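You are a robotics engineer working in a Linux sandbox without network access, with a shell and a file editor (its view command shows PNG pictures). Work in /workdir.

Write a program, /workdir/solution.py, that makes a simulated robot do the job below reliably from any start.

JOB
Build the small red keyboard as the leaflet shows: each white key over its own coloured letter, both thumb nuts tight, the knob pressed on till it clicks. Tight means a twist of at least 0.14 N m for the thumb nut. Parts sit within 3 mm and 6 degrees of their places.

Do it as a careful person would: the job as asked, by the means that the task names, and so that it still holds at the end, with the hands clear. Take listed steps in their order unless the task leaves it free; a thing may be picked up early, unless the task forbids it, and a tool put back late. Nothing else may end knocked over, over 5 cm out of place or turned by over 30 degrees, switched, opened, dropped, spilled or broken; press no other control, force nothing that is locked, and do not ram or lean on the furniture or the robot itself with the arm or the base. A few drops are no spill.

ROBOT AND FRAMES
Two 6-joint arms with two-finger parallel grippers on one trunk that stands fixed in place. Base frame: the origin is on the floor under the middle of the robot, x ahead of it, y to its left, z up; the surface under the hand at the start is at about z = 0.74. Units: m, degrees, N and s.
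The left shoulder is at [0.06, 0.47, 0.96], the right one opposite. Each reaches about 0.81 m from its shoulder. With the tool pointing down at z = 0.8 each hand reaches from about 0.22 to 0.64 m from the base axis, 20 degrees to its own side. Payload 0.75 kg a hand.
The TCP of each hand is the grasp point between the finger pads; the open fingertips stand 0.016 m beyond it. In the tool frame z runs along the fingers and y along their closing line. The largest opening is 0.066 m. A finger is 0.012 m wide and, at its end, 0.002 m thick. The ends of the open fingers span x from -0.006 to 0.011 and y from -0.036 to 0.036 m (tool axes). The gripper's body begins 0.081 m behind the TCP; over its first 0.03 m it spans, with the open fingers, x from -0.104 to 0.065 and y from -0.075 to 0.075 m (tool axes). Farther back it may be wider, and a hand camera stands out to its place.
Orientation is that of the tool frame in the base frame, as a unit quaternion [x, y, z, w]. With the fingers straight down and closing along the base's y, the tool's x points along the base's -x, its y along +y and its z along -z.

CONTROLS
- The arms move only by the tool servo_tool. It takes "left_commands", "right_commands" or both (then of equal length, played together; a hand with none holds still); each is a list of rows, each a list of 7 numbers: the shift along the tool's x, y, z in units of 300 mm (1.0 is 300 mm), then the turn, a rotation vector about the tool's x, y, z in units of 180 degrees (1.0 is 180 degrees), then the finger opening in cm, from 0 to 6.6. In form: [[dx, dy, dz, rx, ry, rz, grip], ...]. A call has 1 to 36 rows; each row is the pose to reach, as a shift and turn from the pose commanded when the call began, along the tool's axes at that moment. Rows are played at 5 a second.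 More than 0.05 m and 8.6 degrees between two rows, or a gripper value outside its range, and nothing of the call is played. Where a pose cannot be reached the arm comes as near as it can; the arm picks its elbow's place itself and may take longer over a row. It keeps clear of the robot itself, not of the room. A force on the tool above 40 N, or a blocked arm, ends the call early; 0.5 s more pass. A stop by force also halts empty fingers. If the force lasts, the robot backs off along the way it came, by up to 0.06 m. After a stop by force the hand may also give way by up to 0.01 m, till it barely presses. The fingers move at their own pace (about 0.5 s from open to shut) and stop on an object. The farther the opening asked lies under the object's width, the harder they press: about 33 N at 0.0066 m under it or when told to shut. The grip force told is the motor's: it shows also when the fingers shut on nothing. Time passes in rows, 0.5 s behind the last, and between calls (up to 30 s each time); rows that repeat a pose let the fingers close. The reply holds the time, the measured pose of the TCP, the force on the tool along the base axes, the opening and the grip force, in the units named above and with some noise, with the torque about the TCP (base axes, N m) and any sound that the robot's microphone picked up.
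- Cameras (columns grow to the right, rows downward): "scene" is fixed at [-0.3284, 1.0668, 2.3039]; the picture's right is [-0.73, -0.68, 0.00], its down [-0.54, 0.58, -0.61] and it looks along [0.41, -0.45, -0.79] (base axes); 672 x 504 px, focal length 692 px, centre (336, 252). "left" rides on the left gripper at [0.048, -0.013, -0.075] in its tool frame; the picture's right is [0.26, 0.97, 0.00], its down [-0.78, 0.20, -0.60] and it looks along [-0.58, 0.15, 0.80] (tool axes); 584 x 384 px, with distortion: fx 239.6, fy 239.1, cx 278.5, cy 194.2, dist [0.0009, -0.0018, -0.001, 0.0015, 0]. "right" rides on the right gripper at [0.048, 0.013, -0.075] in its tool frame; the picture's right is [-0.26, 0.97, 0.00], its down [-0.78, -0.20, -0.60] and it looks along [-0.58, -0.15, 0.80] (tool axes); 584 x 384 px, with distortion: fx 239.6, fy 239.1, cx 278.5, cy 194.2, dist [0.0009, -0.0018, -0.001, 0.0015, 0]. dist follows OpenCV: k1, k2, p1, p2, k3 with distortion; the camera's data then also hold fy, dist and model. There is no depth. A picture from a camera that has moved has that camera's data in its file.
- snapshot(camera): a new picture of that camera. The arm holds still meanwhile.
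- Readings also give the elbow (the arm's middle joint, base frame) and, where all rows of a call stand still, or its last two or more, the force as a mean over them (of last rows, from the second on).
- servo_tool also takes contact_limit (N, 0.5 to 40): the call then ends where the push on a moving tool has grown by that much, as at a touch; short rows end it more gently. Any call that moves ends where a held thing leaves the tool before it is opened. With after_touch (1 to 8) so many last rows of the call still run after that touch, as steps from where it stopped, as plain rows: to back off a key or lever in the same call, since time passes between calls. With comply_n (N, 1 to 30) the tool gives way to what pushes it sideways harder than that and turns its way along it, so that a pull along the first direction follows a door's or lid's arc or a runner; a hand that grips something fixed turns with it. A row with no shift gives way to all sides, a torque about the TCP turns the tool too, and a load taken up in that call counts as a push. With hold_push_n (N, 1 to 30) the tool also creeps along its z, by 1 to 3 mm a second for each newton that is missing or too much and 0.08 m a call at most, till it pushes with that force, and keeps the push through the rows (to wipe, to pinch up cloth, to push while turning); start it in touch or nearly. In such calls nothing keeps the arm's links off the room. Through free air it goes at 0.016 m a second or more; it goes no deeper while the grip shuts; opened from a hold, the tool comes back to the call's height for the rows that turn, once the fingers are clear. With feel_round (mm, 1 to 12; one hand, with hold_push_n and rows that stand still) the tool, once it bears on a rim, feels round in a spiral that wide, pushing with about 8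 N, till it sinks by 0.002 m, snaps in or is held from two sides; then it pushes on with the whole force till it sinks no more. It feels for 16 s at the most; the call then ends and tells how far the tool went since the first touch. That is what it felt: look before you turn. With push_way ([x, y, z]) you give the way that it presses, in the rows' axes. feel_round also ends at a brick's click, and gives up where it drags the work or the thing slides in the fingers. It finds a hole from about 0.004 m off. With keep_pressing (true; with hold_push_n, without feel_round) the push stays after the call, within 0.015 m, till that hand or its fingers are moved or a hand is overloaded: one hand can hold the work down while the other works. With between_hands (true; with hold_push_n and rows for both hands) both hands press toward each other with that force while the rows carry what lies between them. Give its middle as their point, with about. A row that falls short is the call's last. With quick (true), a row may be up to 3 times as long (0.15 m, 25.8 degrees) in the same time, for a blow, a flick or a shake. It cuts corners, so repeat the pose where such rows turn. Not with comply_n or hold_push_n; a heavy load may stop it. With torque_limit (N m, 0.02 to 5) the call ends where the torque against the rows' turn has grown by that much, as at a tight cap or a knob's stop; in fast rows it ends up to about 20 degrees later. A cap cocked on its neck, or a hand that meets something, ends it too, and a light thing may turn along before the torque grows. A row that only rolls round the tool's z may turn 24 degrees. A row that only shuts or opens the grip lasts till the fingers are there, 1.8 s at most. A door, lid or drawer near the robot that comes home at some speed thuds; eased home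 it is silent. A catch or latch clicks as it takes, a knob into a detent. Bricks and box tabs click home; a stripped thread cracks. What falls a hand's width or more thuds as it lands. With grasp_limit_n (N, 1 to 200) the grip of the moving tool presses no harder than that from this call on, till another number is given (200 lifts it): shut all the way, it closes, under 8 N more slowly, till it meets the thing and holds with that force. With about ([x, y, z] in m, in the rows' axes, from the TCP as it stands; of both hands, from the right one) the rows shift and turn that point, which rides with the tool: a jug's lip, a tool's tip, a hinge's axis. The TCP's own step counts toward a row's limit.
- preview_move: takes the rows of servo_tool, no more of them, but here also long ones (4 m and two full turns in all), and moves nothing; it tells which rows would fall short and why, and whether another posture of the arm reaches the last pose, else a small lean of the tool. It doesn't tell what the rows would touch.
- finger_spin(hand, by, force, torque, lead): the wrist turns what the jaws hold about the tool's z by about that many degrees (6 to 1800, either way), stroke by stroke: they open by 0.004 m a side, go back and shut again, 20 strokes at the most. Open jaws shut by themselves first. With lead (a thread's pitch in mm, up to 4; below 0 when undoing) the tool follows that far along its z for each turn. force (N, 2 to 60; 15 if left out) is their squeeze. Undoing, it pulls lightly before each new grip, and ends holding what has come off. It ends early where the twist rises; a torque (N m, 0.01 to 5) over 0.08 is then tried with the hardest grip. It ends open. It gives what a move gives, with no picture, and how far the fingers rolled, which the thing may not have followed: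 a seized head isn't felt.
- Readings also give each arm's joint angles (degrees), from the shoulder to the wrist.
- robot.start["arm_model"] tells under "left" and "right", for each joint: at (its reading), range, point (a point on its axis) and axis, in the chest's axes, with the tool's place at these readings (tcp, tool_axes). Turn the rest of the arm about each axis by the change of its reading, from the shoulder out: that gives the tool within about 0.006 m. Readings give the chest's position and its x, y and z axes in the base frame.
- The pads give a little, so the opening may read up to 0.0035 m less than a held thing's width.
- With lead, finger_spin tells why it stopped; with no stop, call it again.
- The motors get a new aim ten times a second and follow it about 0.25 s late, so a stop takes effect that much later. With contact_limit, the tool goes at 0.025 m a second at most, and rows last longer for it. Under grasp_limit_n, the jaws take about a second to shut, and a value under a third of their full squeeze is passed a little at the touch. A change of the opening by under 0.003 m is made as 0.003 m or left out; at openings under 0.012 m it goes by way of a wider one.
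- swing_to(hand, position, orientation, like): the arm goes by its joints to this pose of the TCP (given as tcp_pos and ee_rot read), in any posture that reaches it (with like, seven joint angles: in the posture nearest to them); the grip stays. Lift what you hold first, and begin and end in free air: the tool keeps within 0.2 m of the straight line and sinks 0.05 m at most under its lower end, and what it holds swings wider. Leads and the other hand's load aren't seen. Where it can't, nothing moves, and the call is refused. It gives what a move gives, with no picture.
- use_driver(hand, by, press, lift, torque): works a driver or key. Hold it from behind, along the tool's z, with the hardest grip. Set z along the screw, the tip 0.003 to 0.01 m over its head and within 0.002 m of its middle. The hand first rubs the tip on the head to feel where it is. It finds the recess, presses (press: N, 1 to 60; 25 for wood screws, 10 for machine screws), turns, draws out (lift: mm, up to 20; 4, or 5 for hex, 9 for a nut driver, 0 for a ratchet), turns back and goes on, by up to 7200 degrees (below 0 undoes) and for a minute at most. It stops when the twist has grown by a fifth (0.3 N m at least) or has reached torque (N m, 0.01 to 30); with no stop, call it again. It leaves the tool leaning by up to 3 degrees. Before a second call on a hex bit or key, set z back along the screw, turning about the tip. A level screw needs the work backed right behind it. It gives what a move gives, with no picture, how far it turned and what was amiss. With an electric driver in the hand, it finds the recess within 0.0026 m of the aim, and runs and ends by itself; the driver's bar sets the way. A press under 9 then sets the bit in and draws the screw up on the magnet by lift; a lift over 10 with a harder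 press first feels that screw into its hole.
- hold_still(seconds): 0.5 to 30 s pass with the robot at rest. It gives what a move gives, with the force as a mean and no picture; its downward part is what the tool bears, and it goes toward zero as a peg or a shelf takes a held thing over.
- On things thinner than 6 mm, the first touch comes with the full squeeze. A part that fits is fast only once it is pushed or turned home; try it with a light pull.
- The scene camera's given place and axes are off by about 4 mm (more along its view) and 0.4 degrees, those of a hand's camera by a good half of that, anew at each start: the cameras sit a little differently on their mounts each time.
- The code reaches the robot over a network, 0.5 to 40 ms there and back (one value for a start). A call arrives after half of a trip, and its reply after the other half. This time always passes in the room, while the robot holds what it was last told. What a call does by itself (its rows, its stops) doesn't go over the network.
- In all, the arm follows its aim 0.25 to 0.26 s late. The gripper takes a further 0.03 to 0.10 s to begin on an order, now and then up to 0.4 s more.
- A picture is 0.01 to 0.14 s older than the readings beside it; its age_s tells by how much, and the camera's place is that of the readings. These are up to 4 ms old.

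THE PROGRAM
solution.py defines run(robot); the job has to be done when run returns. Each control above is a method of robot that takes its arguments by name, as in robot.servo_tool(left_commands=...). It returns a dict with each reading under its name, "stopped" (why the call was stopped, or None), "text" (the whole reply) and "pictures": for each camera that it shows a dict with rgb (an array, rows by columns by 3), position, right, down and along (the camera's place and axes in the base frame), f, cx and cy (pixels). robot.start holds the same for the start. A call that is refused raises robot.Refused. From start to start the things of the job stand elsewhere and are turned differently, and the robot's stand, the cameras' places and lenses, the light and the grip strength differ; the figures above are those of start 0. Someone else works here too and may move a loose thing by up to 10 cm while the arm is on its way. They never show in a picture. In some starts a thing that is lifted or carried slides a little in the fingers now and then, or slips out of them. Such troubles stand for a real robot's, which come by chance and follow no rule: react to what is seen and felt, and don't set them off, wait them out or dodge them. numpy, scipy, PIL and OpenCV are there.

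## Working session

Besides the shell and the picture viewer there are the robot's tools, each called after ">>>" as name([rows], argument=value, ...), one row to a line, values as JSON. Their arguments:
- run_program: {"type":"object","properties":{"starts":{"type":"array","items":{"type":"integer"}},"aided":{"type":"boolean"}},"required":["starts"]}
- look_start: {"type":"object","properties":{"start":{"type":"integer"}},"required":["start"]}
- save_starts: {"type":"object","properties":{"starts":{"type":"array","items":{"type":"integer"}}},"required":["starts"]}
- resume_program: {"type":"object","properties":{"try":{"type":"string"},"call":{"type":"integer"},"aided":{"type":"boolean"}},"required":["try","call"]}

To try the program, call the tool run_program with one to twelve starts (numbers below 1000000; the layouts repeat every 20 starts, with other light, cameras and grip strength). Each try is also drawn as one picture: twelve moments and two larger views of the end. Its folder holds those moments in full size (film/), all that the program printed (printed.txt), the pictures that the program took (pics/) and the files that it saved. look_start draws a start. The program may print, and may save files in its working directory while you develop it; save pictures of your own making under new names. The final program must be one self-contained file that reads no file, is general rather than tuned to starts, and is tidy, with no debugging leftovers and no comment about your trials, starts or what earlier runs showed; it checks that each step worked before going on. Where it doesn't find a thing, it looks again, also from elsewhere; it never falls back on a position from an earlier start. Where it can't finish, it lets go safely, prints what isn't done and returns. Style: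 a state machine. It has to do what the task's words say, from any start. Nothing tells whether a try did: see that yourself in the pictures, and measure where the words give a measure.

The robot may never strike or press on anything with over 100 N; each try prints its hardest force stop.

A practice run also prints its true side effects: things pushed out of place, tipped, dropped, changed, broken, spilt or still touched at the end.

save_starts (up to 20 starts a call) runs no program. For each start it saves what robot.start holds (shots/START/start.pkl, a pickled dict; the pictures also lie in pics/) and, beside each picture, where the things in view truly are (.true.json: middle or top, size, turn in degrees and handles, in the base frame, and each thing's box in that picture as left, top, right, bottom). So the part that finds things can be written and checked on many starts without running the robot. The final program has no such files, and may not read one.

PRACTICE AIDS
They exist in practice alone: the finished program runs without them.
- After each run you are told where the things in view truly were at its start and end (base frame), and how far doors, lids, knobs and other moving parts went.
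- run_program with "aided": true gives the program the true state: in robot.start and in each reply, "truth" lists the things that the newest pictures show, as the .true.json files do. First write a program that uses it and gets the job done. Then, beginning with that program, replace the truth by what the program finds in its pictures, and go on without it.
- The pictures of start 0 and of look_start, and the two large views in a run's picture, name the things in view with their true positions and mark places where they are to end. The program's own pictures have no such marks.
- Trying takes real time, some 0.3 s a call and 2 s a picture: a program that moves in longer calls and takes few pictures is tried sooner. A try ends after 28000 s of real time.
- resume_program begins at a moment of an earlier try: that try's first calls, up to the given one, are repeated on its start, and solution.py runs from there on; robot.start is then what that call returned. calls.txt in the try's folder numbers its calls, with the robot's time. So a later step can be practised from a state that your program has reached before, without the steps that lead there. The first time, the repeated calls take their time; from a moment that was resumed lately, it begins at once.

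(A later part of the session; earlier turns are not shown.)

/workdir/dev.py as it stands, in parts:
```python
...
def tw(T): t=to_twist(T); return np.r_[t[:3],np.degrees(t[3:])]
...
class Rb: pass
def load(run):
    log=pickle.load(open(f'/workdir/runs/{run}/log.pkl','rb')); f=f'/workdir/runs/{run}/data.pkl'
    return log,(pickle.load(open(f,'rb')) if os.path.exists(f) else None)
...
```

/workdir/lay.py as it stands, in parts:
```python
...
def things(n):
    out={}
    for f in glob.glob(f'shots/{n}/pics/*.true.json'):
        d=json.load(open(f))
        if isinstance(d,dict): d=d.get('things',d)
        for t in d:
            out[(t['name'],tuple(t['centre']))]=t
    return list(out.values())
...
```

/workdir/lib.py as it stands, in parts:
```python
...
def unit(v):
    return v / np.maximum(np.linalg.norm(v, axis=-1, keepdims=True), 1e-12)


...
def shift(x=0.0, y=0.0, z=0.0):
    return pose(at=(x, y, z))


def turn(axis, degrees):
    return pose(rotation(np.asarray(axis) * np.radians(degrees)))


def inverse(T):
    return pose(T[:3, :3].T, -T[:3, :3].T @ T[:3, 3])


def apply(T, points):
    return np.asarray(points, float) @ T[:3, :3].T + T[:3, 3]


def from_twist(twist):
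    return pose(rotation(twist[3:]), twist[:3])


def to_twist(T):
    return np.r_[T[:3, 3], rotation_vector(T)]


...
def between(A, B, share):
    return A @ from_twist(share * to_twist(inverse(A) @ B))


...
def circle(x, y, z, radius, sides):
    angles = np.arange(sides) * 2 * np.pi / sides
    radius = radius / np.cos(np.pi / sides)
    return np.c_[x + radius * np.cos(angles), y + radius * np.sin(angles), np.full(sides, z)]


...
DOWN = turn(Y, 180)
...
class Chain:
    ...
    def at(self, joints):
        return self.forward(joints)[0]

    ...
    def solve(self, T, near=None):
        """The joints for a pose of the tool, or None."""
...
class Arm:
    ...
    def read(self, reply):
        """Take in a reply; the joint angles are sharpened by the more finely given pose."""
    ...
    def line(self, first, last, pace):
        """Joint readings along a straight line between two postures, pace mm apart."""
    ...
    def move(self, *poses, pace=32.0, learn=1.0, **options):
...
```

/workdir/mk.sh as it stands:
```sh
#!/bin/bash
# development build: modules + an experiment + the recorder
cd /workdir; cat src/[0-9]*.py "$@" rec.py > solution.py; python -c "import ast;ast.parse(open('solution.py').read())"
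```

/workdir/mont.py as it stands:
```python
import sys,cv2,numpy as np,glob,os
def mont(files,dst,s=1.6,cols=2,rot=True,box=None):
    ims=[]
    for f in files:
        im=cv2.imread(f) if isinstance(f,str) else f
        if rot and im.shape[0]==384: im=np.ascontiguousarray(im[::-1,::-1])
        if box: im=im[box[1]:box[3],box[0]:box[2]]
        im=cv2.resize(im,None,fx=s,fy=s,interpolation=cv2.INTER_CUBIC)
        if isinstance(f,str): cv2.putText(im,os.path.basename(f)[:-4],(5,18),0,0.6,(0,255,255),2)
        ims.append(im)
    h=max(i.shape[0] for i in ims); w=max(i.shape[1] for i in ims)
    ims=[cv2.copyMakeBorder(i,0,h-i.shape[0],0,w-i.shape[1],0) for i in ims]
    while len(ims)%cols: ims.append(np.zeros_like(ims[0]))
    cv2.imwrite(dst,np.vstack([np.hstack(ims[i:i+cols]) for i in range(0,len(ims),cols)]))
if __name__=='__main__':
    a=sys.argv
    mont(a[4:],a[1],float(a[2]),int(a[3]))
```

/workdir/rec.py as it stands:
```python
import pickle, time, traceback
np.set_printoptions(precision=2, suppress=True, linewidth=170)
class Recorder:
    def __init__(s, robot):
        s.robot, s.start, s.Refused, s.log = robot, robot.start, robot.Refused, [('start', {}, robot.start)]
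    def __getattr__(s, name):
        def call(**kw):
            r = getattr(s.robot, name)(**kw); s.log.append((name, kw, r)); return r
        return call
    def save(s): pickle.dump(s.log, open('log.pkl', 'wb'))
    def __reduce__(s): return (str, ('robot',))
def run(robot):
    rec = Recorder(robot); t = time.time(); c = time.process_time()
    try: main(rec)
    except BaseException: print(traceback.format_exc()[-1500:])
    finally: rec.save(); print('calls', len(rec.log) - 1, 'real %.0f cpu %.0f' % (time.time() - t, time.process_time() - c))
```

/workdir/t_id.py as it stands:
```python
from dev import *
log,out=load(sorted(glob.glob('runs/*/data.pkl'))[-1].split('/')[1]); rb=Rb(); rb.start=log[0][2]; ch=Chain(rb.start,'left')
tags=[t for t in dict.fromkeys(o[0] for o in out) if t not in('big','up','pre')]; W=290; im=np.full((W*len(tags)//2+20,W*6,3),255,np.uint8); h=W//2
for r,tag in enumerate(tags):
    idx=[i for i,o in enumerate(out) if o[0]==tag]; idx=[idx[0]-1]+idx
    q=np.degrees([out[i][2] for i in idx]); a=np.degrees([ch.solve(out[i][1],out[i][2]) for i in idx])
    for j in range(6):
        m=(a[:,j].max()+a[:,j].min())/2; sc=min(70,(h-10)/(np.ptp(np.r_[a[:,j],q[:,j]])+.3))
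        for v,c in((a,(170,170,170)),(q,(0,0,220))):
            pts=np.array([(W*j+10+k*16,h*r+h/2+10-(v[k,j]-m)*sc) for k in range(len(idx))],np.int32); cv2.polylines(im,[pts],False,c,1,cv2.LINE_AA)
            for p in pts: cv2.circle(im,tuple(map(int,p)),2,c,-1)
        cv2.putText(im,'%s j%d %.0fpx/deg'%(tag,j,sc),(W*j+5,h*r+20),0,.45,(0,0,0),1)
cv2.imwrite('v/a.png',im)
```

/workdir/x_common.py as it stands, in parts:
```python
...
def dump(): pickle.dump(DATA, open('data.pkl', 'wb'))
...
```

View /workdir/v/a.png

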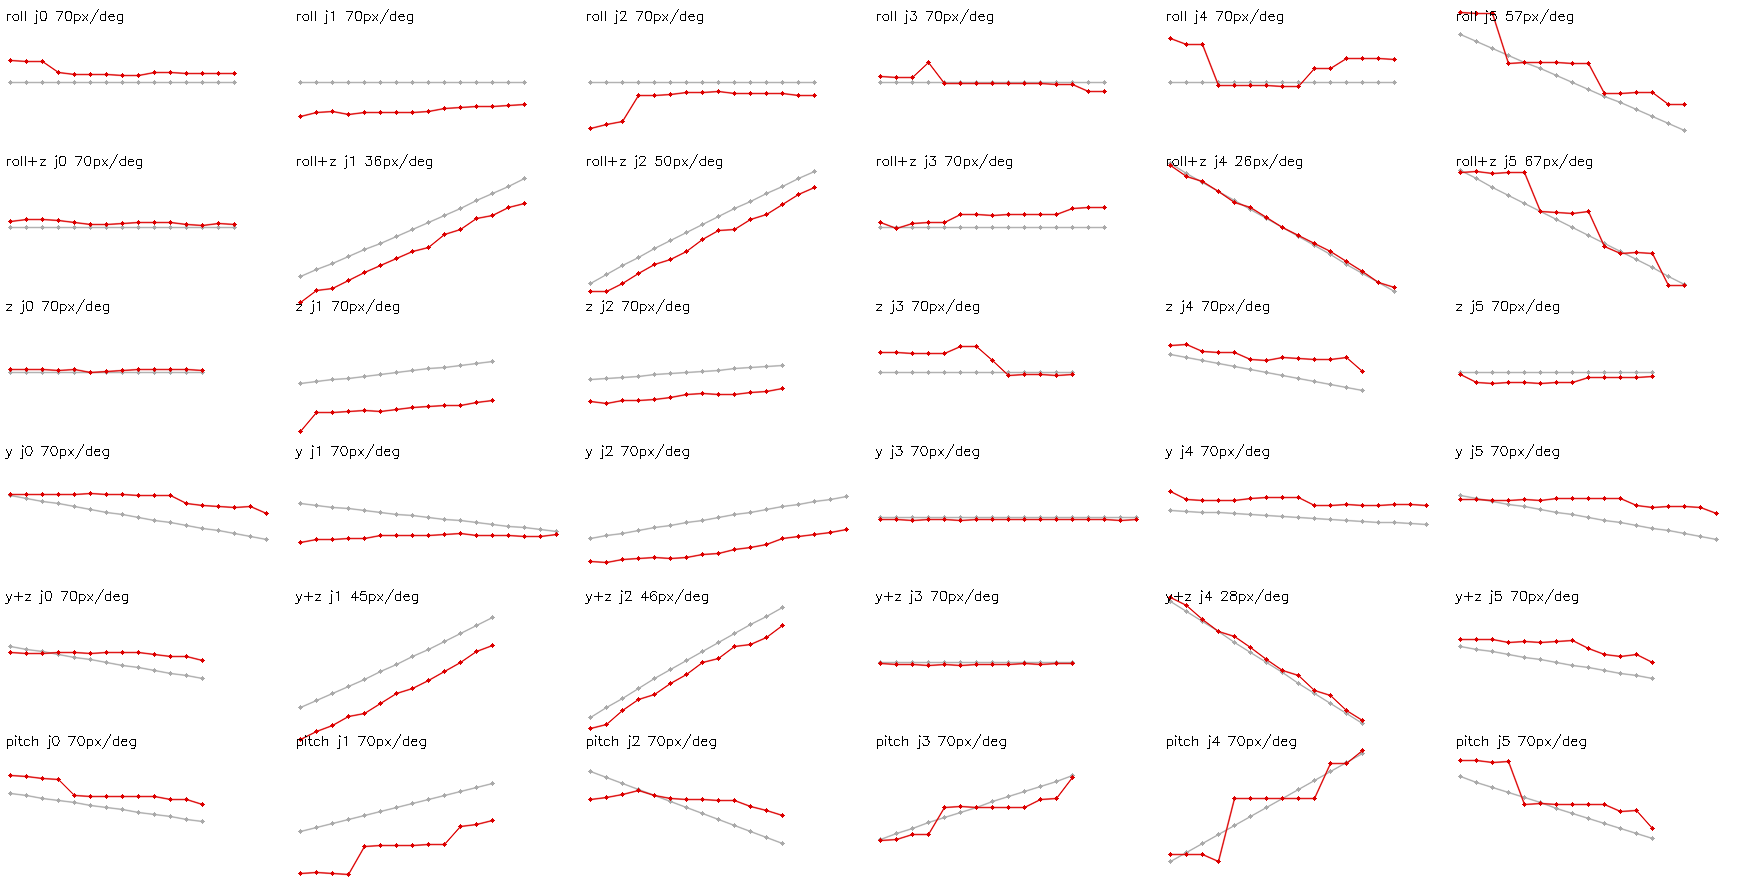

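```bash
cd /workdir && cat > x_fine.py <<'E'
def nudge(self, way, roll=0.0, flick=0.0):
    aim = self.chain.at(self.aim); local = aim[:3, :3].T @ way
    n = int(np.linalg.norm(way) / 2.0) + 1
    rows = [[*map(float, local * (k + 1) / n / 300), 0, 0, float(roll + flick) / 180, self.opening / 10] for k in range(n)]
    rows += [rows[-1][:5] + [float(roll) / 180, self.opening / 10]] * (2 if flick else 1)
    self.read(self.robot.servo_tool(**{f'{self.side}_commands': rows}))
    aim = self.chain.solve(shift(*way) @ aim @ turn(Z, roll), self.aim)
    self.lean = np.where(np.abs(aim - self.aim) > 1e-3, np.sign(aim - self.aim), self.lean); self.aim = aim
def main(robot):
    L = Arm(robot, 'left'); rng = np.random.default_rng(1); out = []
    g = np.array([-80., 0, 30])
    try:
        for variant in ('plain', 'flick2', 'flick4', 'straight'):
            res = []
            for k in range(9):
                T = shift(rng.uniform(350, 480), rng.uniform(150, 330), 830) @ turn(Z, rng.uniform(-8, 8)) @ DOWN
                side = unit(np.cross(Z, T[:3, 3] - L.chain.shoulder)) * (0 if variant == 'straight' else 0.3) + Z
                L.move(shift(*(side * 60)) @ T, shift(*(side * 22)) @ T, pace=22); tr = []
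                for h in (15, 9, 4, 0):
                    roll = np.degrees(to_twist(inverse(L.tool) @ T)[5])
                    fl = {'flick2': 2, 'flick4': 4}.get(variant, 0) * (h > 2)
                    if variant in ('plain', 'straight'): roll *= (h > 5)
                    if h == 0: roll = 0
                    nudge(L, apply(T, g) + side * h - apply(L.tool @ turn(Z, roll), g), roll, fl)
                    e = apply(L.tool, g) - apply(T, g) - side * h; tr.append(np.r_[e, np.degrees(to_twist(inverse(T) @ L.tool)[3:])])
                res.append(tr); out.append((variant, tr))
            res = np.array(res); print(variant); print(np.sqrt((res ** 2).mean(0))); print(' last', np.linalg.norm(res[:, -1, :2], axis=1), res[:, -1, 5])
    finally: pickle.dump(out, open('data.pkl', 'wb'))
E
./mk.sh x_fine.py
```

```text
(no output)
```

>>> run_program(starts=[10,3], aided=true)

```text
start 10: the program ran to its end; ended at 293 s after 180 calls; force stops 0; side effects: none; picture: runs/011_start10/film.png
truly, at the start (base frame, m): small keyboard case middle [0.413, 0.28, 0.77], turned -90.0 degrees; piano key middle [0.413, 0.621, 0.756], turned -82.0 degrees; piano key middle [0.432, -0.007, 0.756], turned -92.0 degrees; piano key middle [0.436, 0.458, 0.756], turned -82.0 degrees; piano key middle [0.49, -0.164, 0.756], turned -98.0 degrees; piano key middle [0.402, 0.702, 0.756], turned -82.0 degrees; piano key middle [0.481, 0.094, 0.756], turned 88.0 degrees; piano key middle [0.425, 0.539, 0.756], turned -82.0 degrees; wide piano key middle [0.43, -0.056, 0.756], turned -92.0 degrees; piano key middle [0.407, 0.661, 0.762], turned -82.0 degrees; piano key middle [0.419, 0.58, 0.762], turned -82.0 degrees; piano key middle [0.43, 0.499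, 0.762], turned -82.0 degrees; piano key middle [0.317, -0.097, 0.762], turned 29.0 degrees; piano key middle [0.429, -0.105, 0.762], turned -92.0 degrees; key rail middle [0.309, 0.564, 0.753], turned -82.0 degrees; thumb nut middle [0.304, 0.054, 0.752], turned -98.0 degrees
truly, at the end (base frame, m): small keyboard case middle [0.413, 0.28, 0.77], turned -90.0 degrees; piano key middle [0.413, 0.621, 0.756], turned -82.0 degrees; piano key middle [0.432, -0.007, 0.756], turned -92.0 degrees; piano key middle [0.436, 0.458, 0.756], turned -82.0 degrees; piano key middle [0.49, -0.164, 0.756], turned -98.0 degrees; piano key middle [0.402, 0.702, 0.756], turned -82.0 degrees; piano key middle [0.481, 0.094, 0.756], turned 88.0 degrees; piano key middle [0.425, 0.539, 0.756], turned -82.0 degrees; wide piano key middle [0.43, -0.056, 0.756], turned -92.0 degrees; piano key middle [0.407, 0.661, 0.762], turned -82.0 degrees; piano key middle [0.419, 0.58, 0.762], turned -82.0 degrees; piano key middle [0.43, 0.499, 0.762], turned -82.0 degrees; piano key middle [0.317, -0.097, 0.762], turned 29.0 degrees; piano key middle [0.429, -0.105, 0.762], turned -92.0 degrees; key rail middle [0.309, 0.564, 0.753], turned -82.0 degrees; thumb nut middle [0.304, 0.054, 0.752], turned -98.0 degrees
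plain
[[0.57 0.8  0.74 0.25 0.32 0.2 ]
 [0.31 0.67 0.65 0.23 0.34 0.15]
 [0.56 0.48 0.64 0.25 0.3  0.22]
 [0.62 0.53 0.69 0.24 0.25 0.22]]
 last [0.42 0.82 0.32 0.52 1.91 0.05 0.58 0.23 0.84] [ 0.12  0.04 -0.14  0.12 -0.13  0.27  0.46  0.15  0.28]
flick2
[[0.58 0.75 1.41 0.24 0.24 0.31]
 [0.4  0.74 0.76 0.2  0.28 0.16]
 [0.7  0.88 0.83 0.25 0.26 0.17]
 [0.63 0.55 1.01 0.34 0.31 0.17]]
 last [0.33 1.48 1.04 0.78 0.14 0.35 0.27 1.09 0.98] [-0.35 -0.03 -0.15 -0.11  0.06 -0.19 -0.08  0.22 -0.02]
flick4
[[0.48 0.91 1.29 0.21 0.2  0.29]
 [0.75 0.6  1.08 0.25 0.24 0.16]
 [0.58 0.62 0.48 0.26 0.3  0.11]
 [0.87 0.61 0.74 0.27 0.36 0.12]]
 last [2.06 1.08 0.36 1.21 0.63 0.38 0.53 0.92 1.22] [-0.11 -0.1  -0.08 -0.12 -0.15 -0.15  0.1  -0.13 -0.13]
straight
[[0.54 0.29 0.65 0.12 0.18 0.13]
 [0.47 0.46 0.5  0.14 0.24 0.1 ]
 [0.55 0.43 0.54 0.16 0.23 0.11]
 [0.74 0.36 0.72 0.23 0.26 0.12]]
 last [0.42 1.92 0.73 0.48 0.17 0.36 0.65 0.49 0.75] [-0.07  0.14  0.2   0.01 -0.13  0.02  0.07 -0.16  0.15]
calls 180 real 193 cpu 1

start 3: the program ran to its end; ended at 296 s after 180 calls; force stops 0; side effects: none; picture: runs/011_start3/film.png
truly, at the start (base frame, m): small keyboard case middle [0.376, 0.227, 0.77], turned -91.0 degrees; piano key middle [0.397, 0.589, 0.756], turned -84.0 degrees; piano key middle [0.449, -0.05, 0.756], turned -90.0 degrees; piano key middle [0.415, 0.426, 0.756], turned -84.0 degrees; piano key middle [0.448, -0.197, 0.756], turned -90.0 degrees; piano key middle [0.388, 0.671, 0.756], turned -84.0 degrees; piano key middle [0.45, 0.049, 0.756], turned -90.0 degrees; piano key middle [0.406, 0.508, 0.756], turned -84.0 degrees; wide piano key middle [0.449, -0.099, 0.756], turned -90.0 degrees; piano key middle [0.392, 0.63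, 0.762], turned -84.0 degrees; piano key middle [0.413, 0.55, 0.762], turned 105.0 degrees; piano key middle [0.41, 0.467, 0.762], turned -84.0 degrees; piano key middle [0.449, -0.001, 0.762], turned -90.0 degrees; piano key middle [0.404, -0.16, 0.762], turned 92.0 degrees; key rail middle [0.291, 0.536, 0.753], turned -84.0 degrees; thumb nut middle [0.328, 0.0, 0.752], turned 178.0 degrees
truly, at the end (base frame, m): small keyboard case middle [0.376, 0.227, 0.77], turned -91.0 degrees; piano key middle [0.397, 0.589, 0.756], turned -84.0 degrees; piano key middle [0.449, -0.05, 0.756], turned -90.0 degrees; piano key middle [0.415, 0.426, 0.756], turned -84.0 degrees; piano key middle [0.448, -0.197, 0.756], turned -90.0 degrees; piano key middle [0.388, 0.671, 0.756], turned -84.0 degrees; piano key middle [0.45, 0.049, 0.756], turned -90.0 degrees; piano key middle [0.406, 0.508, 0.756], turned -84.0 degrees; wide piano key middle [0.449, -0.099, 0.756], turned -90.0 degrees; piano key middle [0.392, 0.63, 0.762], turned -84.0 degrees; piano key middle [0.413, 0.55, 0.762], turned 105.0 degrees; piano key middle [0.41, 0.467, 0.762], turned -84.0 degrees; piano key middle [0.449, -0.001, 0.762], turned -90.0 degrees; piano key middle [0.404, -0.16, 0.762], turned 92.0 degrees; key rail middle [0.291, 0.536, 0.753], turned -84.0 degrees; thumb nut middle [0.328, 0.0, 0.752], turned 178.0 degrees
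plain
[[0.34 0.68 0.83 0.23 0.2  0.14]
 [0.59 0.76 0.63 0.23 0.24 0.19]
 [0.54 0.7  0.86 0.21 0.25 0.21]
 [0.33 0.63 0.37 0.21 0.26 0.22]]
 last [0.21 0.17 0.7  0.51 0.98 0.21 1.44 0.55 0.62] [-0.07  0.06 -0.19 -0.48 -0.02  0.01  0.24  0.27  0.12]
flick2
[[1.3  0.95 2.42 0.24 0.27 0.14]
 [1.19 0.98 1.41 0.3  0.4  0.13]
 [0.84 1.05 1.2  0.42 0.44 0.22]
 [0.94 1.08 1.24 0.48 0.48 0.22]]
 last [0.8  3.61 1.73 0.03 0.26 0.43 0.55 0.97 0.53] [ 0.24  0.05 -0.36 -0.09  0.34  0.29  0.21  0.02 -0.04]
flick4
[[1.31 1.1  2.41 0.35 0.4  0.3 ]
 [0.66 0.67 0.67 0.46 0.45 0.29]
 [1.53 1.15 1.24 0.41 0.43 0.2 ]
 [1.09 0.99 1.63 0.43 0.52 0.2 ]]
 last [2.12 0.58 0.33 0.69 1.34 2.02 2.6  0.92 0.74] [-0.26 -0.33  0.16 -0.21  0.05  0.02 -0.22 -0.21 -0.12]
straight
[[1.46 0.7  1.78 0.28 0.31 0.25]
 [0.51 1.1  0.53 0.25 0.3  0.22]
 [0.87 0.88 0.92 0.24 0.27 0.21]
 [1.3  1.11 1.45 0.24 0.23 0.22]]
 last [0.98 3.22 2.54 1.77 0.88 0.92 1.43 0.98 0.82] [ 0.4  -0.02 -0.09  0.16  0.04  0.03 -0.25 -0.32  0.29]
calls 180 real 195 cpu 1
```

```bash
cd /workdir && cat > t_lag.py <<'E'
from dev import *
im=np.full((6*130,1800,3),255,np.uint8)
log,D=load(sys.argv[1]); rb=Rb(); rb.start=log[0][2]; L=Arm(rb,'left'); seq=[]; C=L.chain.at(L.aim)
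for i,(name,kw,rep) in enumerate(log):
    if name=='servo_tool' and 'left_commands' in kw:
        row=np.array(kw['left_commands'][-1]); a0,q0=L.aim,L.joints
        L.read(rep); C=C@from_twist(np.r_[row[:3]*300,row[3:6]*np.pi]); L.aim=L.chain.solve(C,L.joints); seq.append((L.aim-a0,L.joints-q0,L.joints-L.aim,tw(inverse(C)@L.tool)))
S=np.array(seq); np.save('/tmp/S.npy',S)
for j in range(6):
    cv2.line(im,(0,130*j+65),(1800,130*j+65),(200,200,200))
    for k,s in enumerate(S):
        x=10+int(k*1780/len(S)); y=int(130*j+65-np.degrees(s[2][j])*50); c=(0,0,220) if s[0][j]>1e-4 else (220,0,0) if s[0][j]<-1e-4 else (0,150,0)
        cv2.circle(im,(x,y),4 if abs(s[0][j])>.05 else 2,c,-1)
        if k and abs(s[0]).max()<.1: cv2.line(im,last,(x,y),(150,150,150))
        last=(x,y)
cv2.imwrite('v/a.png',im)
for s in S[int(sys.argv[2]):int(sys.argv[3])]: print('daim',np.degrees(s[0]),'dq',np.degrees(s[1]),'lag',np.degrees(s[2]))
E
python t_lag.py 011_start3 135 155
```

```text
daim [  7.45 -11.48  14.85  -0.05  -3.44   0.08] dq [  7.44 -11.55  14.31  -0.29  -3.37   0.61] lag [-0.27 -0.56 -0.52  0.65  0.16 -0.42]
daim [ 0.09  0.81  0.73 -0.01 -1.55 -0.2 ] dq [ 0.04  1.03  0.73 -0.01 -1.81  0.  ] lag [-0.32 -0.35 -0.53  0.66 -0.11 -0.23]
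daim [ 0.06  0.48  0.39 -0.01 -0.87 -0.19] dq [-0.    0.3   0.47 -0.01 -0.7  -0.02] lag [-0.39 -0.53 -0.45  0.65  0.06 -0.06]
daim [ 0.11  0.86  0.06 -0.01 -0.92  0.13] dq [ 0.16  0.59  0.21  0.01 -0.9  -0.49] lag [-0.34 -0.8  -0.31  0.68  0.08 -0.67]
daim [-0.18  0.68  0.23 -0.01 -0.91 -0.16] dq [-0.01  0.79  0.19 -0.01 -0.89 -0.01] lag [-0.18 -0.69 -0.34  0.68  0.1  -0.52]
daim [  8.33  19.28 -38.68   0.27  19.63  18.18] dq [  8.48  19.1  -38.13   0.01  19.41  18.45] lag [-0.03 -0.87  0.21  0.42 -0.12 -0.25]
daim [-0.21  0.98 -0.7  -0.   -0.28  0.04] dq [-0.01  1.22 -0.31 -0.01 -0.03 -0.04] lag [ 0.17 -0.62  0.6   0.42  0.13 -0.33]
daim [-0.19  0.85 -1.35 -0.    0.49  0.08] dq [-0.04  1.   -1.43  0.01  0.32  0.14] lag [ 0.32 -0.47  0.52  0.43 -0.04 -0.28]
daim [-0.17  0.17  0.55 -0.01 -0.73 -0.17] dq [-0.13  0.32 -0.07 -0.   -0.35 -0.07] lag [ 0.36 -0.33 -0.11  0.43  0.34 -0.18]
daim [-0.04  0.15  0.95 -0.   -1.1  -0.03] dq [-0.02  0.08  0.5   0.01 -1.16  0.03] lag [ 0.38 -0.4  -0.56  0.44  0.29 -0.12]
daim [  1.66 -19.15  29.69  -0.06 -10.75  -7.05] dq [  1.07 -19.47  30.04  -0.2  -10.91  -7.08] lag [-0.21 -0.73 -0.21  0.3   0.12 -0.15]
daim [ 0.25  0.63  0.79 -0.   -1.42  0.37] dq [ 0.23  0.64  0.6  -0.01 -1.28  0.08] lag [-0.23 -0.72 -0.4   0.29  0.26 -0.44]
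daim [ 0.02  0.64  0.54 -0.01 -1.18  0.31] dq [ 0.08  0.81  0.32 -0.   -1.2   0.  ] lag [-0.17 -0.55 -0.61  0.3   0.24 -0.74]
daim [-0.12  0.33  0.61 -0.01 -0.94 -0.11] dq [-0.03  0.24  0.86  0.01 -1.01  0.43] lag [-0.07 -0.64 -0.37  0.32  0.17 -0.21]
daim [-0.02  0.64 -0.25 -0.   -0.39 -0.02] dq [ 0.02  0.66  0.04  0.01 -0.28  0.01] lag [-0.03 -0.61 -0.08  0.33  0.27 -0.18]
daim [ -2.23   9.88 -22.31   0.1   12.44  -1.12] dq [ -1.9    9.95 -22.72  -0.01  12.26  -1.03] lag [ 0.31 -0.54 -0.49  0.22  0.09 -0.08]
daim [-0.05  0.41  0.85 -0.01 -1.27  0.24] dq [-0.01  0.46  0.77 -0.01 -1.18  0.09] lag [ 0.34 -0.49 -0.57  0.21  0.17 -0.23]
daim [-0.03  0.52  0.34 -0.   -0.86  0.16] dq [ 0.    0.42  0.62  0.01 -1.01  0.01] lag [ 0.38 -0.59 -0.29  0.22  0.02 -0.38]
daim [-0.06  0.55 -0.03 -0.   -0.52 -0.06] dq [-0.05  0.61  0.04  0.01 -0.51 -0.  ] lag [ 0.39 -0.53 -0.22  0.23  0.03 -0.33]
daim [-0.01  0.4  -0.07 -0.   -0.33 -0.  ] dq [-0.02  0.48  0.04 -0.02 -0.1  -0.04] lag [ 0.38 -0.45 -0.12  0.22  0.26 -0.36]
```

View /workdir/v/a.png

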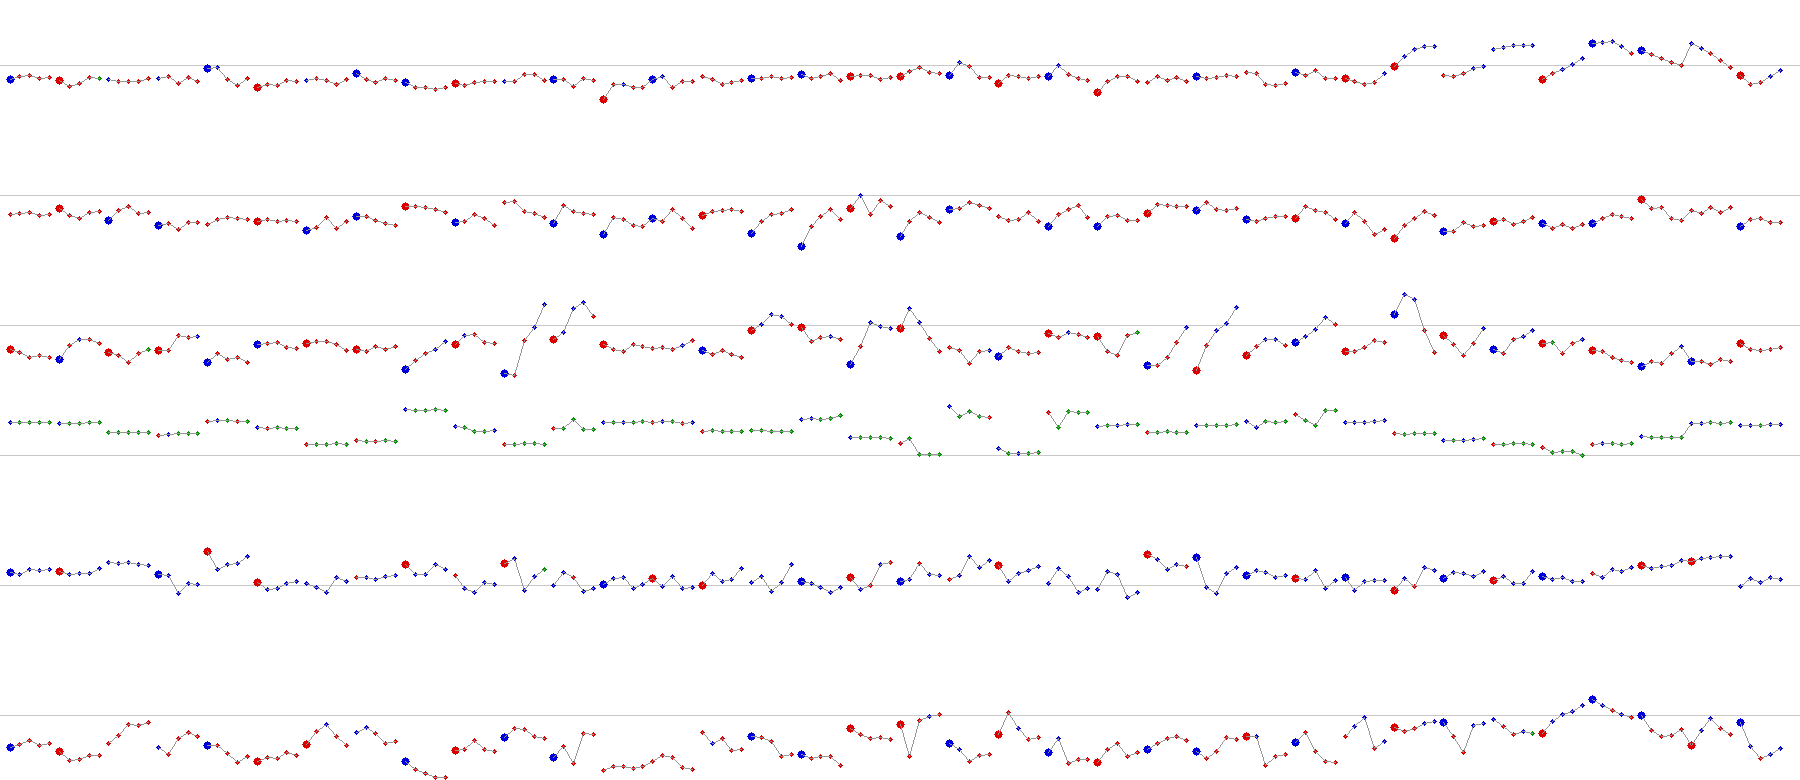

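```bash
cd /workdir && cat > x_id.py <<'E'
def main(robot):
    L = Arm(robot, 'left'); out = []; C = L.chain.at(L.aim)
    def raw(Ts, tag, hold=1):
        nonlocal C
        rows = []
        for T in Ts:
            t = to_twist(inverse(C) @ T); rows.append([*map(float, t[:3] / 300), *map(float, t[3:] / np.pi), 6.6])
        L.read(robot.servo_tool(left_commands=rows + rows[-1:] * hold)); C = Ts[-1]
        out.append((tag, C, L.joints))
    H = shift(380, 260, 860) @ DOWN
    def go(T, n, tag): raw([between(C, T, (k + 1) / n) for k in range(n)], tag)
    def loop(T, tag, roll=0, n=3):
        U = shift(-4, -5, 10) @ T @ turn(Z, roll)
        raw([U, U] + [between(U, T, (k + 1) / n) for k in range(n)], tag)
    try:
        go(H, 12, 'big')
        for k in range(12): loop(H, 'same')
        for k in range(12): loop(H, 'same+roll', 5)
        for k in range(14): loop(shift(y=.25 * k) @ H, 'y')
        for k in range(14): loop(shift(y=.25 * k) @ H, 'y+roll', 5)
        for k in range(14): loop(shift(x=.25 * k) @ H, 'x+roll', 5)
        for k in range(14): loop(H @ turn(Y, .1 * k), 'pitch+roll', 5)
        for k in range(14): loop(H @ turn(Z, .1 * k), 'roll+roll', 5)
    finally: pickle.dump(out, open('data.pkl', 'wb'))
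E
./mk.sh x_id.py
```

```text
(no output)
```

>>> run_program(starts=[3], aided=true)

```text
start 3: the program ran to its end; ended at 164 s after 95 calls; force stops 0; side effects: none; picture: runs/012_start3/film.png
truly, at the start (base frame, m): small keyboard case middle [0.376, 0.227, 0.77], turned -91.0 degrees; piano key middle [0.397, 0.589, 0.756], turned -84.0 degrees; piano key middle [0.449, -0.05, 0.756], turned -90.0 degrees; piano key middle [0.415, 0.426, 0.756], turned -84.0 degrees; piano key middle [0.448, -0.197, 0.756], turned -90.0 degrees; piano key middle [0.388, 0.671, 0.756], turned -84.0 degrees; piano key middle [0.45, 0.049, 0.756], turned -90.0 degrees; piano key middle [0.406, 0.508, 0.756], turned -84.0 degrees; wide piano key middle [0.449, -0.099, 0.756], turned -90.0 degrees; piano key middle [0.392, 0.63, 0.762], turned -84.0 degrees; piano key middle [0.413, 0.55, 0.762], turned 105.0 degrees; piano key middle [0.41, 0.467, 0.762], turned -84.0 degrees; piano key middle [0.449, -0.001, 0.762], turned -90.0 degrees; piano key middle [0.404, -0.16, 0.762], turned 92.0 degrees; key rail middle [0.291, 0.536, 0.753], turned -84.0 degrees; thumb nut middle [0.328, 0.0, 0.752], turned 178.0 degrees
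truly, at the end (base frame, m): small keyboard case middle [0.376, 0.227, 0.77], turned -91.0 degrees; piano key middle [0.397, 0.589, 0.756], turned -84.0 degrees; piano key middle [0.449, -0.05, 0.756], turned -90.0 degrees; piano key middle [0.415, 0.426, 0.756], turned -84.0 degrees; piano key middle [0.448, -0.197, 0.756], turned -90.0 degrees; piano key middle [0.388, 0.671, 0.756], turned -84.0 degrees; piano key middle [0.45, 0.049, 0.756], turned -90.0 degrees; piano key middle [0.406, 0.508, 0.756], turned -84.0 degrees; wide piano key middle [0.449, -0.099, 0.756], turned -90.0 degrees; piano key middle [0.392, 0.63, 0.762], turned -84.0 degrees; piano key middle [0.413, 0.55, 0.762], turned 105.0 degrees; piano key middle [0.41, 0.467, 0.762], turned -84.0 degrees; piano key middle [0.449, -0.001, 0.762], turned -90.0 degrees; piano key middle [0.404, -0.16, 0.762], turned 92.0 degrees; key rail middle [0.291, 0.536, 0.753], turned -84.0 degrees; thumb nut middle [0.328, 0.0, 0.752], turned 178.0 degrees
calls 95 real 104 cpu 0
```

```bash
cd /workdir && python t_id.py
```

```text
(no output)
```

View /workdir/v/a.png

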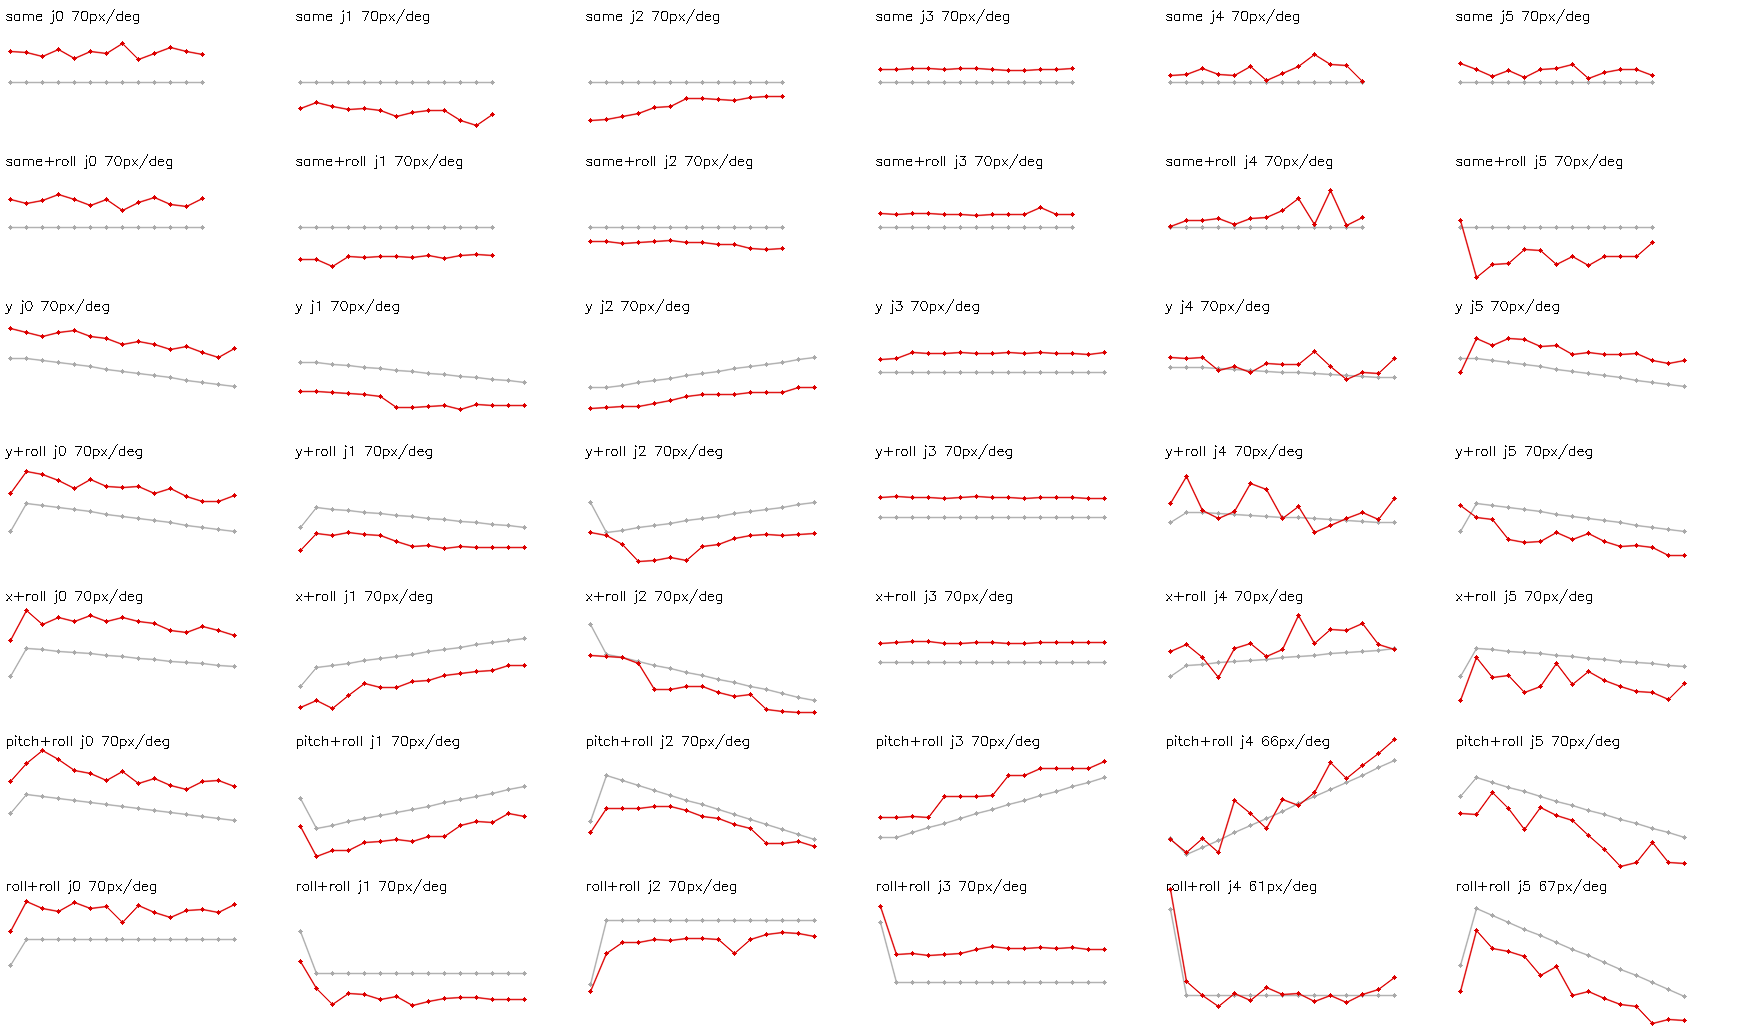

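```bash
cd /workdir && cat > x_id.py <<'E'
def main(robot):
    L = Arm(robot, 'left'); out = []; C = L.chain.at(L.aim)
    def raw(Ts, tag, hold=1):
        nonlocal C
        rows = []
        for T in Ts:
            t = to_twist(inverse(C) @ T); rows.append([*map(float, t[:3] / 300), *map(float, t[3:] / np.pi), 6.6])
        L.read(robot.servo_tool(left_commands=rows + rows[-1:] * hold)); C = Ts[-1]
        out.append((tag, C, L.joints))
    H = shift(380, 260, 860) @ DOWN; q = L.chain.solve(H)
    def go(T, n, tag): raw([between(C, T, (k + 1) / n) for k in range(n)], tag)
    d = np.radians([1.5, -2, -2, 2, 3, 3])
    try:
        go(H, 12, 'big')
        for tag, shares, hold in (('1', [0], 1), ('1h4', [0], 4), ('10', np.linspace(1, 0, 11)[1:], 1), ('25', np.linspace(1, 0, 26)[1:], 1), ('exp', [.5, .25, .12, .06, .03, 0], 1), ('kick', [.6, .3, 0, -.15, 0], 1), ('dither', [-.6, .45, -.35, .28, -.22, .17, -.13, .1, -.07, .04, 0], 1)):
            for k in range(12): raw([L.chain.at(q + s * d) for s in [1, 1, 1, *shares]], tag, hold)
            Q = np.array([o[2] for o in out[-11:]]); P = np.array([L.chain.at(x)[:3, 3] for x in Q])
            print(tag.ljust(7), np.degrees(Q.mean(0) - q), np.degrees(Q.std(0)), P.std(0))
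    finally: pickle.dump(out, open('data.pkl', 'wb'))
E
./mk.sh x_id.py
```

```text
(no output)
```

>>> run_program(starts=[3], aided=true)

```text
start 3: the program ran to its end; ended at 263 s after 85 calls; force stops 0; side effects: none; picture: runs/013_start3/film.png
truly, at the start (base frame, m): small keyboard case middle [0.376, 0.227, 0.77], turned -91.0 degrees; piano key middle [0.397, 0.589, 0.756], turned -84.0 degrees; piano key middle [0.449, -0.05, 0.756], turned -90.0 degrees; piano key middle [0.415, 0.426, 0.756], turned -84.0 degrees; piano key middle [0.448, -0.197, 0.756], turned -90.0 degrees; piano key middle [0.388, 0.671, 0.756], turned -84.0 degrees; piano key middle [0.45, 0.049, 0.756], turned -90.0 degrees; piano key middle [0.406, 0.508, 0.756], turned -84.0 degrees; wide piano key middle [0.449, -0.099, 0.756], turned -90.0 degrees; piano key middle [0.392, 0.63, 0.762], turned -84.0 degrees; piano key middle [0.413, 0.55, 0.762], turned 105.0 degrees; piano key middle [0.41, 0.467, 0.762], turned -84.0 degrees; piano key middle [0.449, -0.001, 0.762], turned -90.0 degrees; piano key middle [0.404, -0.16, 0.762], turned 92.0 degrees; key rail middle [0.291, 0.536, 0.753], turned -84.0 degrees; thumb nut middle [0.328, 0.0, 0.752], turned 178.0 degrees
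truly, at the end (base frame, m): small keyboard case middle [0.376, 0.227, 0.77], turned -91.0 degrees; piano key middle [0.397, 0.589, 0.756], turned -84.0 degrees; piano key middle [0.449, -0.05, 0.756], turned -90.0 degrees; piano key middle [0.415, 0.426, 0.756], turned -84.0 degrees; piano key middle [0.448, -0.197, 0.756], turned -90.0 degrees; piano key middle [0.388, 0.671, 0.756], turned -84.0 degrees; piano key middle [0.45, 0.049, 0.756], turned -90.0 degrees; piano key middle [0.406, 0.508, 0.756], turned -84.0 degrees; wide piano key middle [0.449, -0.099, 0.756], turned -90.0 degrees; piano key middle [0.392, 0.63, 0.762], turned -84.0 degrees; piano key middle [0.413, 0.55, 0.762], turned 105.0 degrees; piano key middle [0.41, 0.467, 0.762], turned -84.0 degrees; piano key middle [0.449, -0.001, 0.762], turned -90.0 degrees; piano key middle [0.404, -0.16, 0.762], turned 92.0 degrees; key rail middle [0.291, 0.536, 0.753], turned -84.0 degrees; thumb nut middle [0.328, 0.0, 0.752], turned 178.0 degrees
1       [ 0.2  -0.61 -0.41  0.62  0.08 -0.06] [0.12 0.25 0.29 0.09 0.25 0.18] [0.72 1.23 0.84]
1h4     [ 0.11 -0.47 -0.58  0.7   0.17 -0.16] [0.09 0.16 0.24 0.03 0.2  0.2 ] [0.87 0.46 0.59]
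10      [ 0.32 -0.42 -0.43  0.59  0.2   0.02] [0.1  0.09 0.13 0.08 0.09 0.26] [0.53 0.67 0.72]
25      [ 0.26 -0.51 -0.37  0.56  0.06 -0.03] [0.08 0.1  0.12 0.13 0.2  0.19] [0.5  0.61 0.83]
exp     [ 0.23 -0.49 -0.41  0.66  0.03 -0.03] [0.08 0.09 0.12 0.14 0.22 0.1 ] [0.47 0.47 0.43]
kick    [ 0.15 -0.27 -0.28  0.46 -0.08 -0.27] [0.11 0.09 0.1  0.14 0.17 0.17] [0.4  0.64 0.49]
dither  [ 0.03 -0.19 -0.04  0.5  -0.   -0.32] [0.06 0.13 0.16 0.09 0.16 0.1 ] [0.87 0.63 1.07]
calls 85 real 144 cpu 1
```

```bash
cd /workdir && python - <<'E'
from dev import *
from lay import things
for n in range(20):
    th=things(n); c=[t for t in th if 'case' in t['name']][0]; C=shift(c['centre'][0]*1000,c['centre'][1]*1000,740)@turn(Z,c['yaw'])
    d=lambda p,s=1: np.linalg.norm(apply(C,p)[:2]-(60,470*s))
    odd=['%s(%d,%d,%d y%d t%d)'%(t['name'].split()[-1][:3]+('' if 'piano' not in t['name'] else 'W' if t['size'][1]>.1 else 'B'),*[x*1000 for x in t['centre']],t['yaw'],t['tilt']) for t in th if t['tilt']>=2 or 'nut' in t['name'] or 'knob' in t['name'] or t['foot_top_z'][0]<.745 and 'case' not in t['name']]
    print(n,len(th),C[:2,3],c['yaw'],'stud %d shaft %d'%(d((108,36.5,0)),d((50,75.5,0))),' '.join(odd))
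print({t['name']:t['size'] for t in th})
E
python lay.py >/dev/null
```

```text
0 16 [418. 274.] -93.0 stud 494 shaft 498 nut(556,45,752 y-141 t0)
1 16 [373. 279.] -96.0 stud 453 shaft 456 nut(304,23,752 y110 t0)
2 16 [439. 226.] -85.0 stud 549 shaft 541 nut(370,15,752 y120 t0)
3 16 [376. 227.] -91.0 stud 496 shaft 489 nut(328,0,752 y178 t0)
4 16 [445. 234.] -86.0 stud 548 shaft 542 nut(377,-10,752 y160 t0)
5 16 [456. 133.] -92.0 stud 618 shaft 610 nut(341,-70,752 y-79 t0)
6 16 [393. 271.] -92.0 stud 478 shaft 478 keyW(400,727,754 y98 t13) nut(319,54,752 y-43 t0)
7 16 [406. 275.] -91.0 stud 486 shaft 487 nut(303,73,752 y26 t0)
8 16 [370. 186.] -94.0 stud 519 shaft 510 keyW(473,-269,751 y-71 t90) keyW(311,-179,755 y10 t15) nut(323,-37,752 y-178 t0)
9 16 [470. 335.] -88.0 stud 511 shaft 520 keyW(420,-113,756 y-71 t10) nut(401,114,752 y-36 t0)
10 16 [413. 280.] -90.0 stud 490 shaft 491 nut(304,54,752 y-98 t0)
11 16 [419. 270.] -91.0 stud 500 shaft 501 keyW(354,-170,755 y118 t7) nut(407,60,752 y-9 t0)
12 16 [410. 290.] -91.0 stud 480 shaft 483 keyW(421,736,755 y43 t5) rai(318,727,753 y91 t3) nut(294,-26,750 y92 t44)
13 16 [463. 230.] -90.0 stud 560 shaft 559 nut(352,-27,752 y0 t0)
14 16 [413. 280.] -90.0 stud 490 shaft 491 nut(289,135,746 y-74 t0)
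15 16 [450. 228.] -89.0 stud 552 shaft 549 keyW(361,-212,756 y-10 t5) nut(420,-43,752 y-88 t0)
16 16 [430. 284.] -87.0 stud 505 shaft 504 keyW(455,-160,756 y64 t8) keyW(469,736,755 y69 t11) nut(369,120,752 y-71 t0)
17 16 [357. 331.] -88.0 stud 417 shaft 418 nut(292,-87,752 y-94 t0)
18 16 [462. 185.] -94.0 stud 584 shaft 583 nut(370,-136,752 y-111 t0)
19 16 [411. 279.] -92.0 stud 487 shaft 489 keyW(413,737,755 y38 t5) nut(307,22,752 y-150 t0)
{'small keyboard case': [0.24, 0.195, 0.06], 'piano key': [0.012, 0.085, 0.032], 'wide piano key': [0.022, 0.135, 0.02], 'key rail': [0.238, 0.022, 0.014], 'thumb nut': [0.022, 0.022, 0.013]}
```

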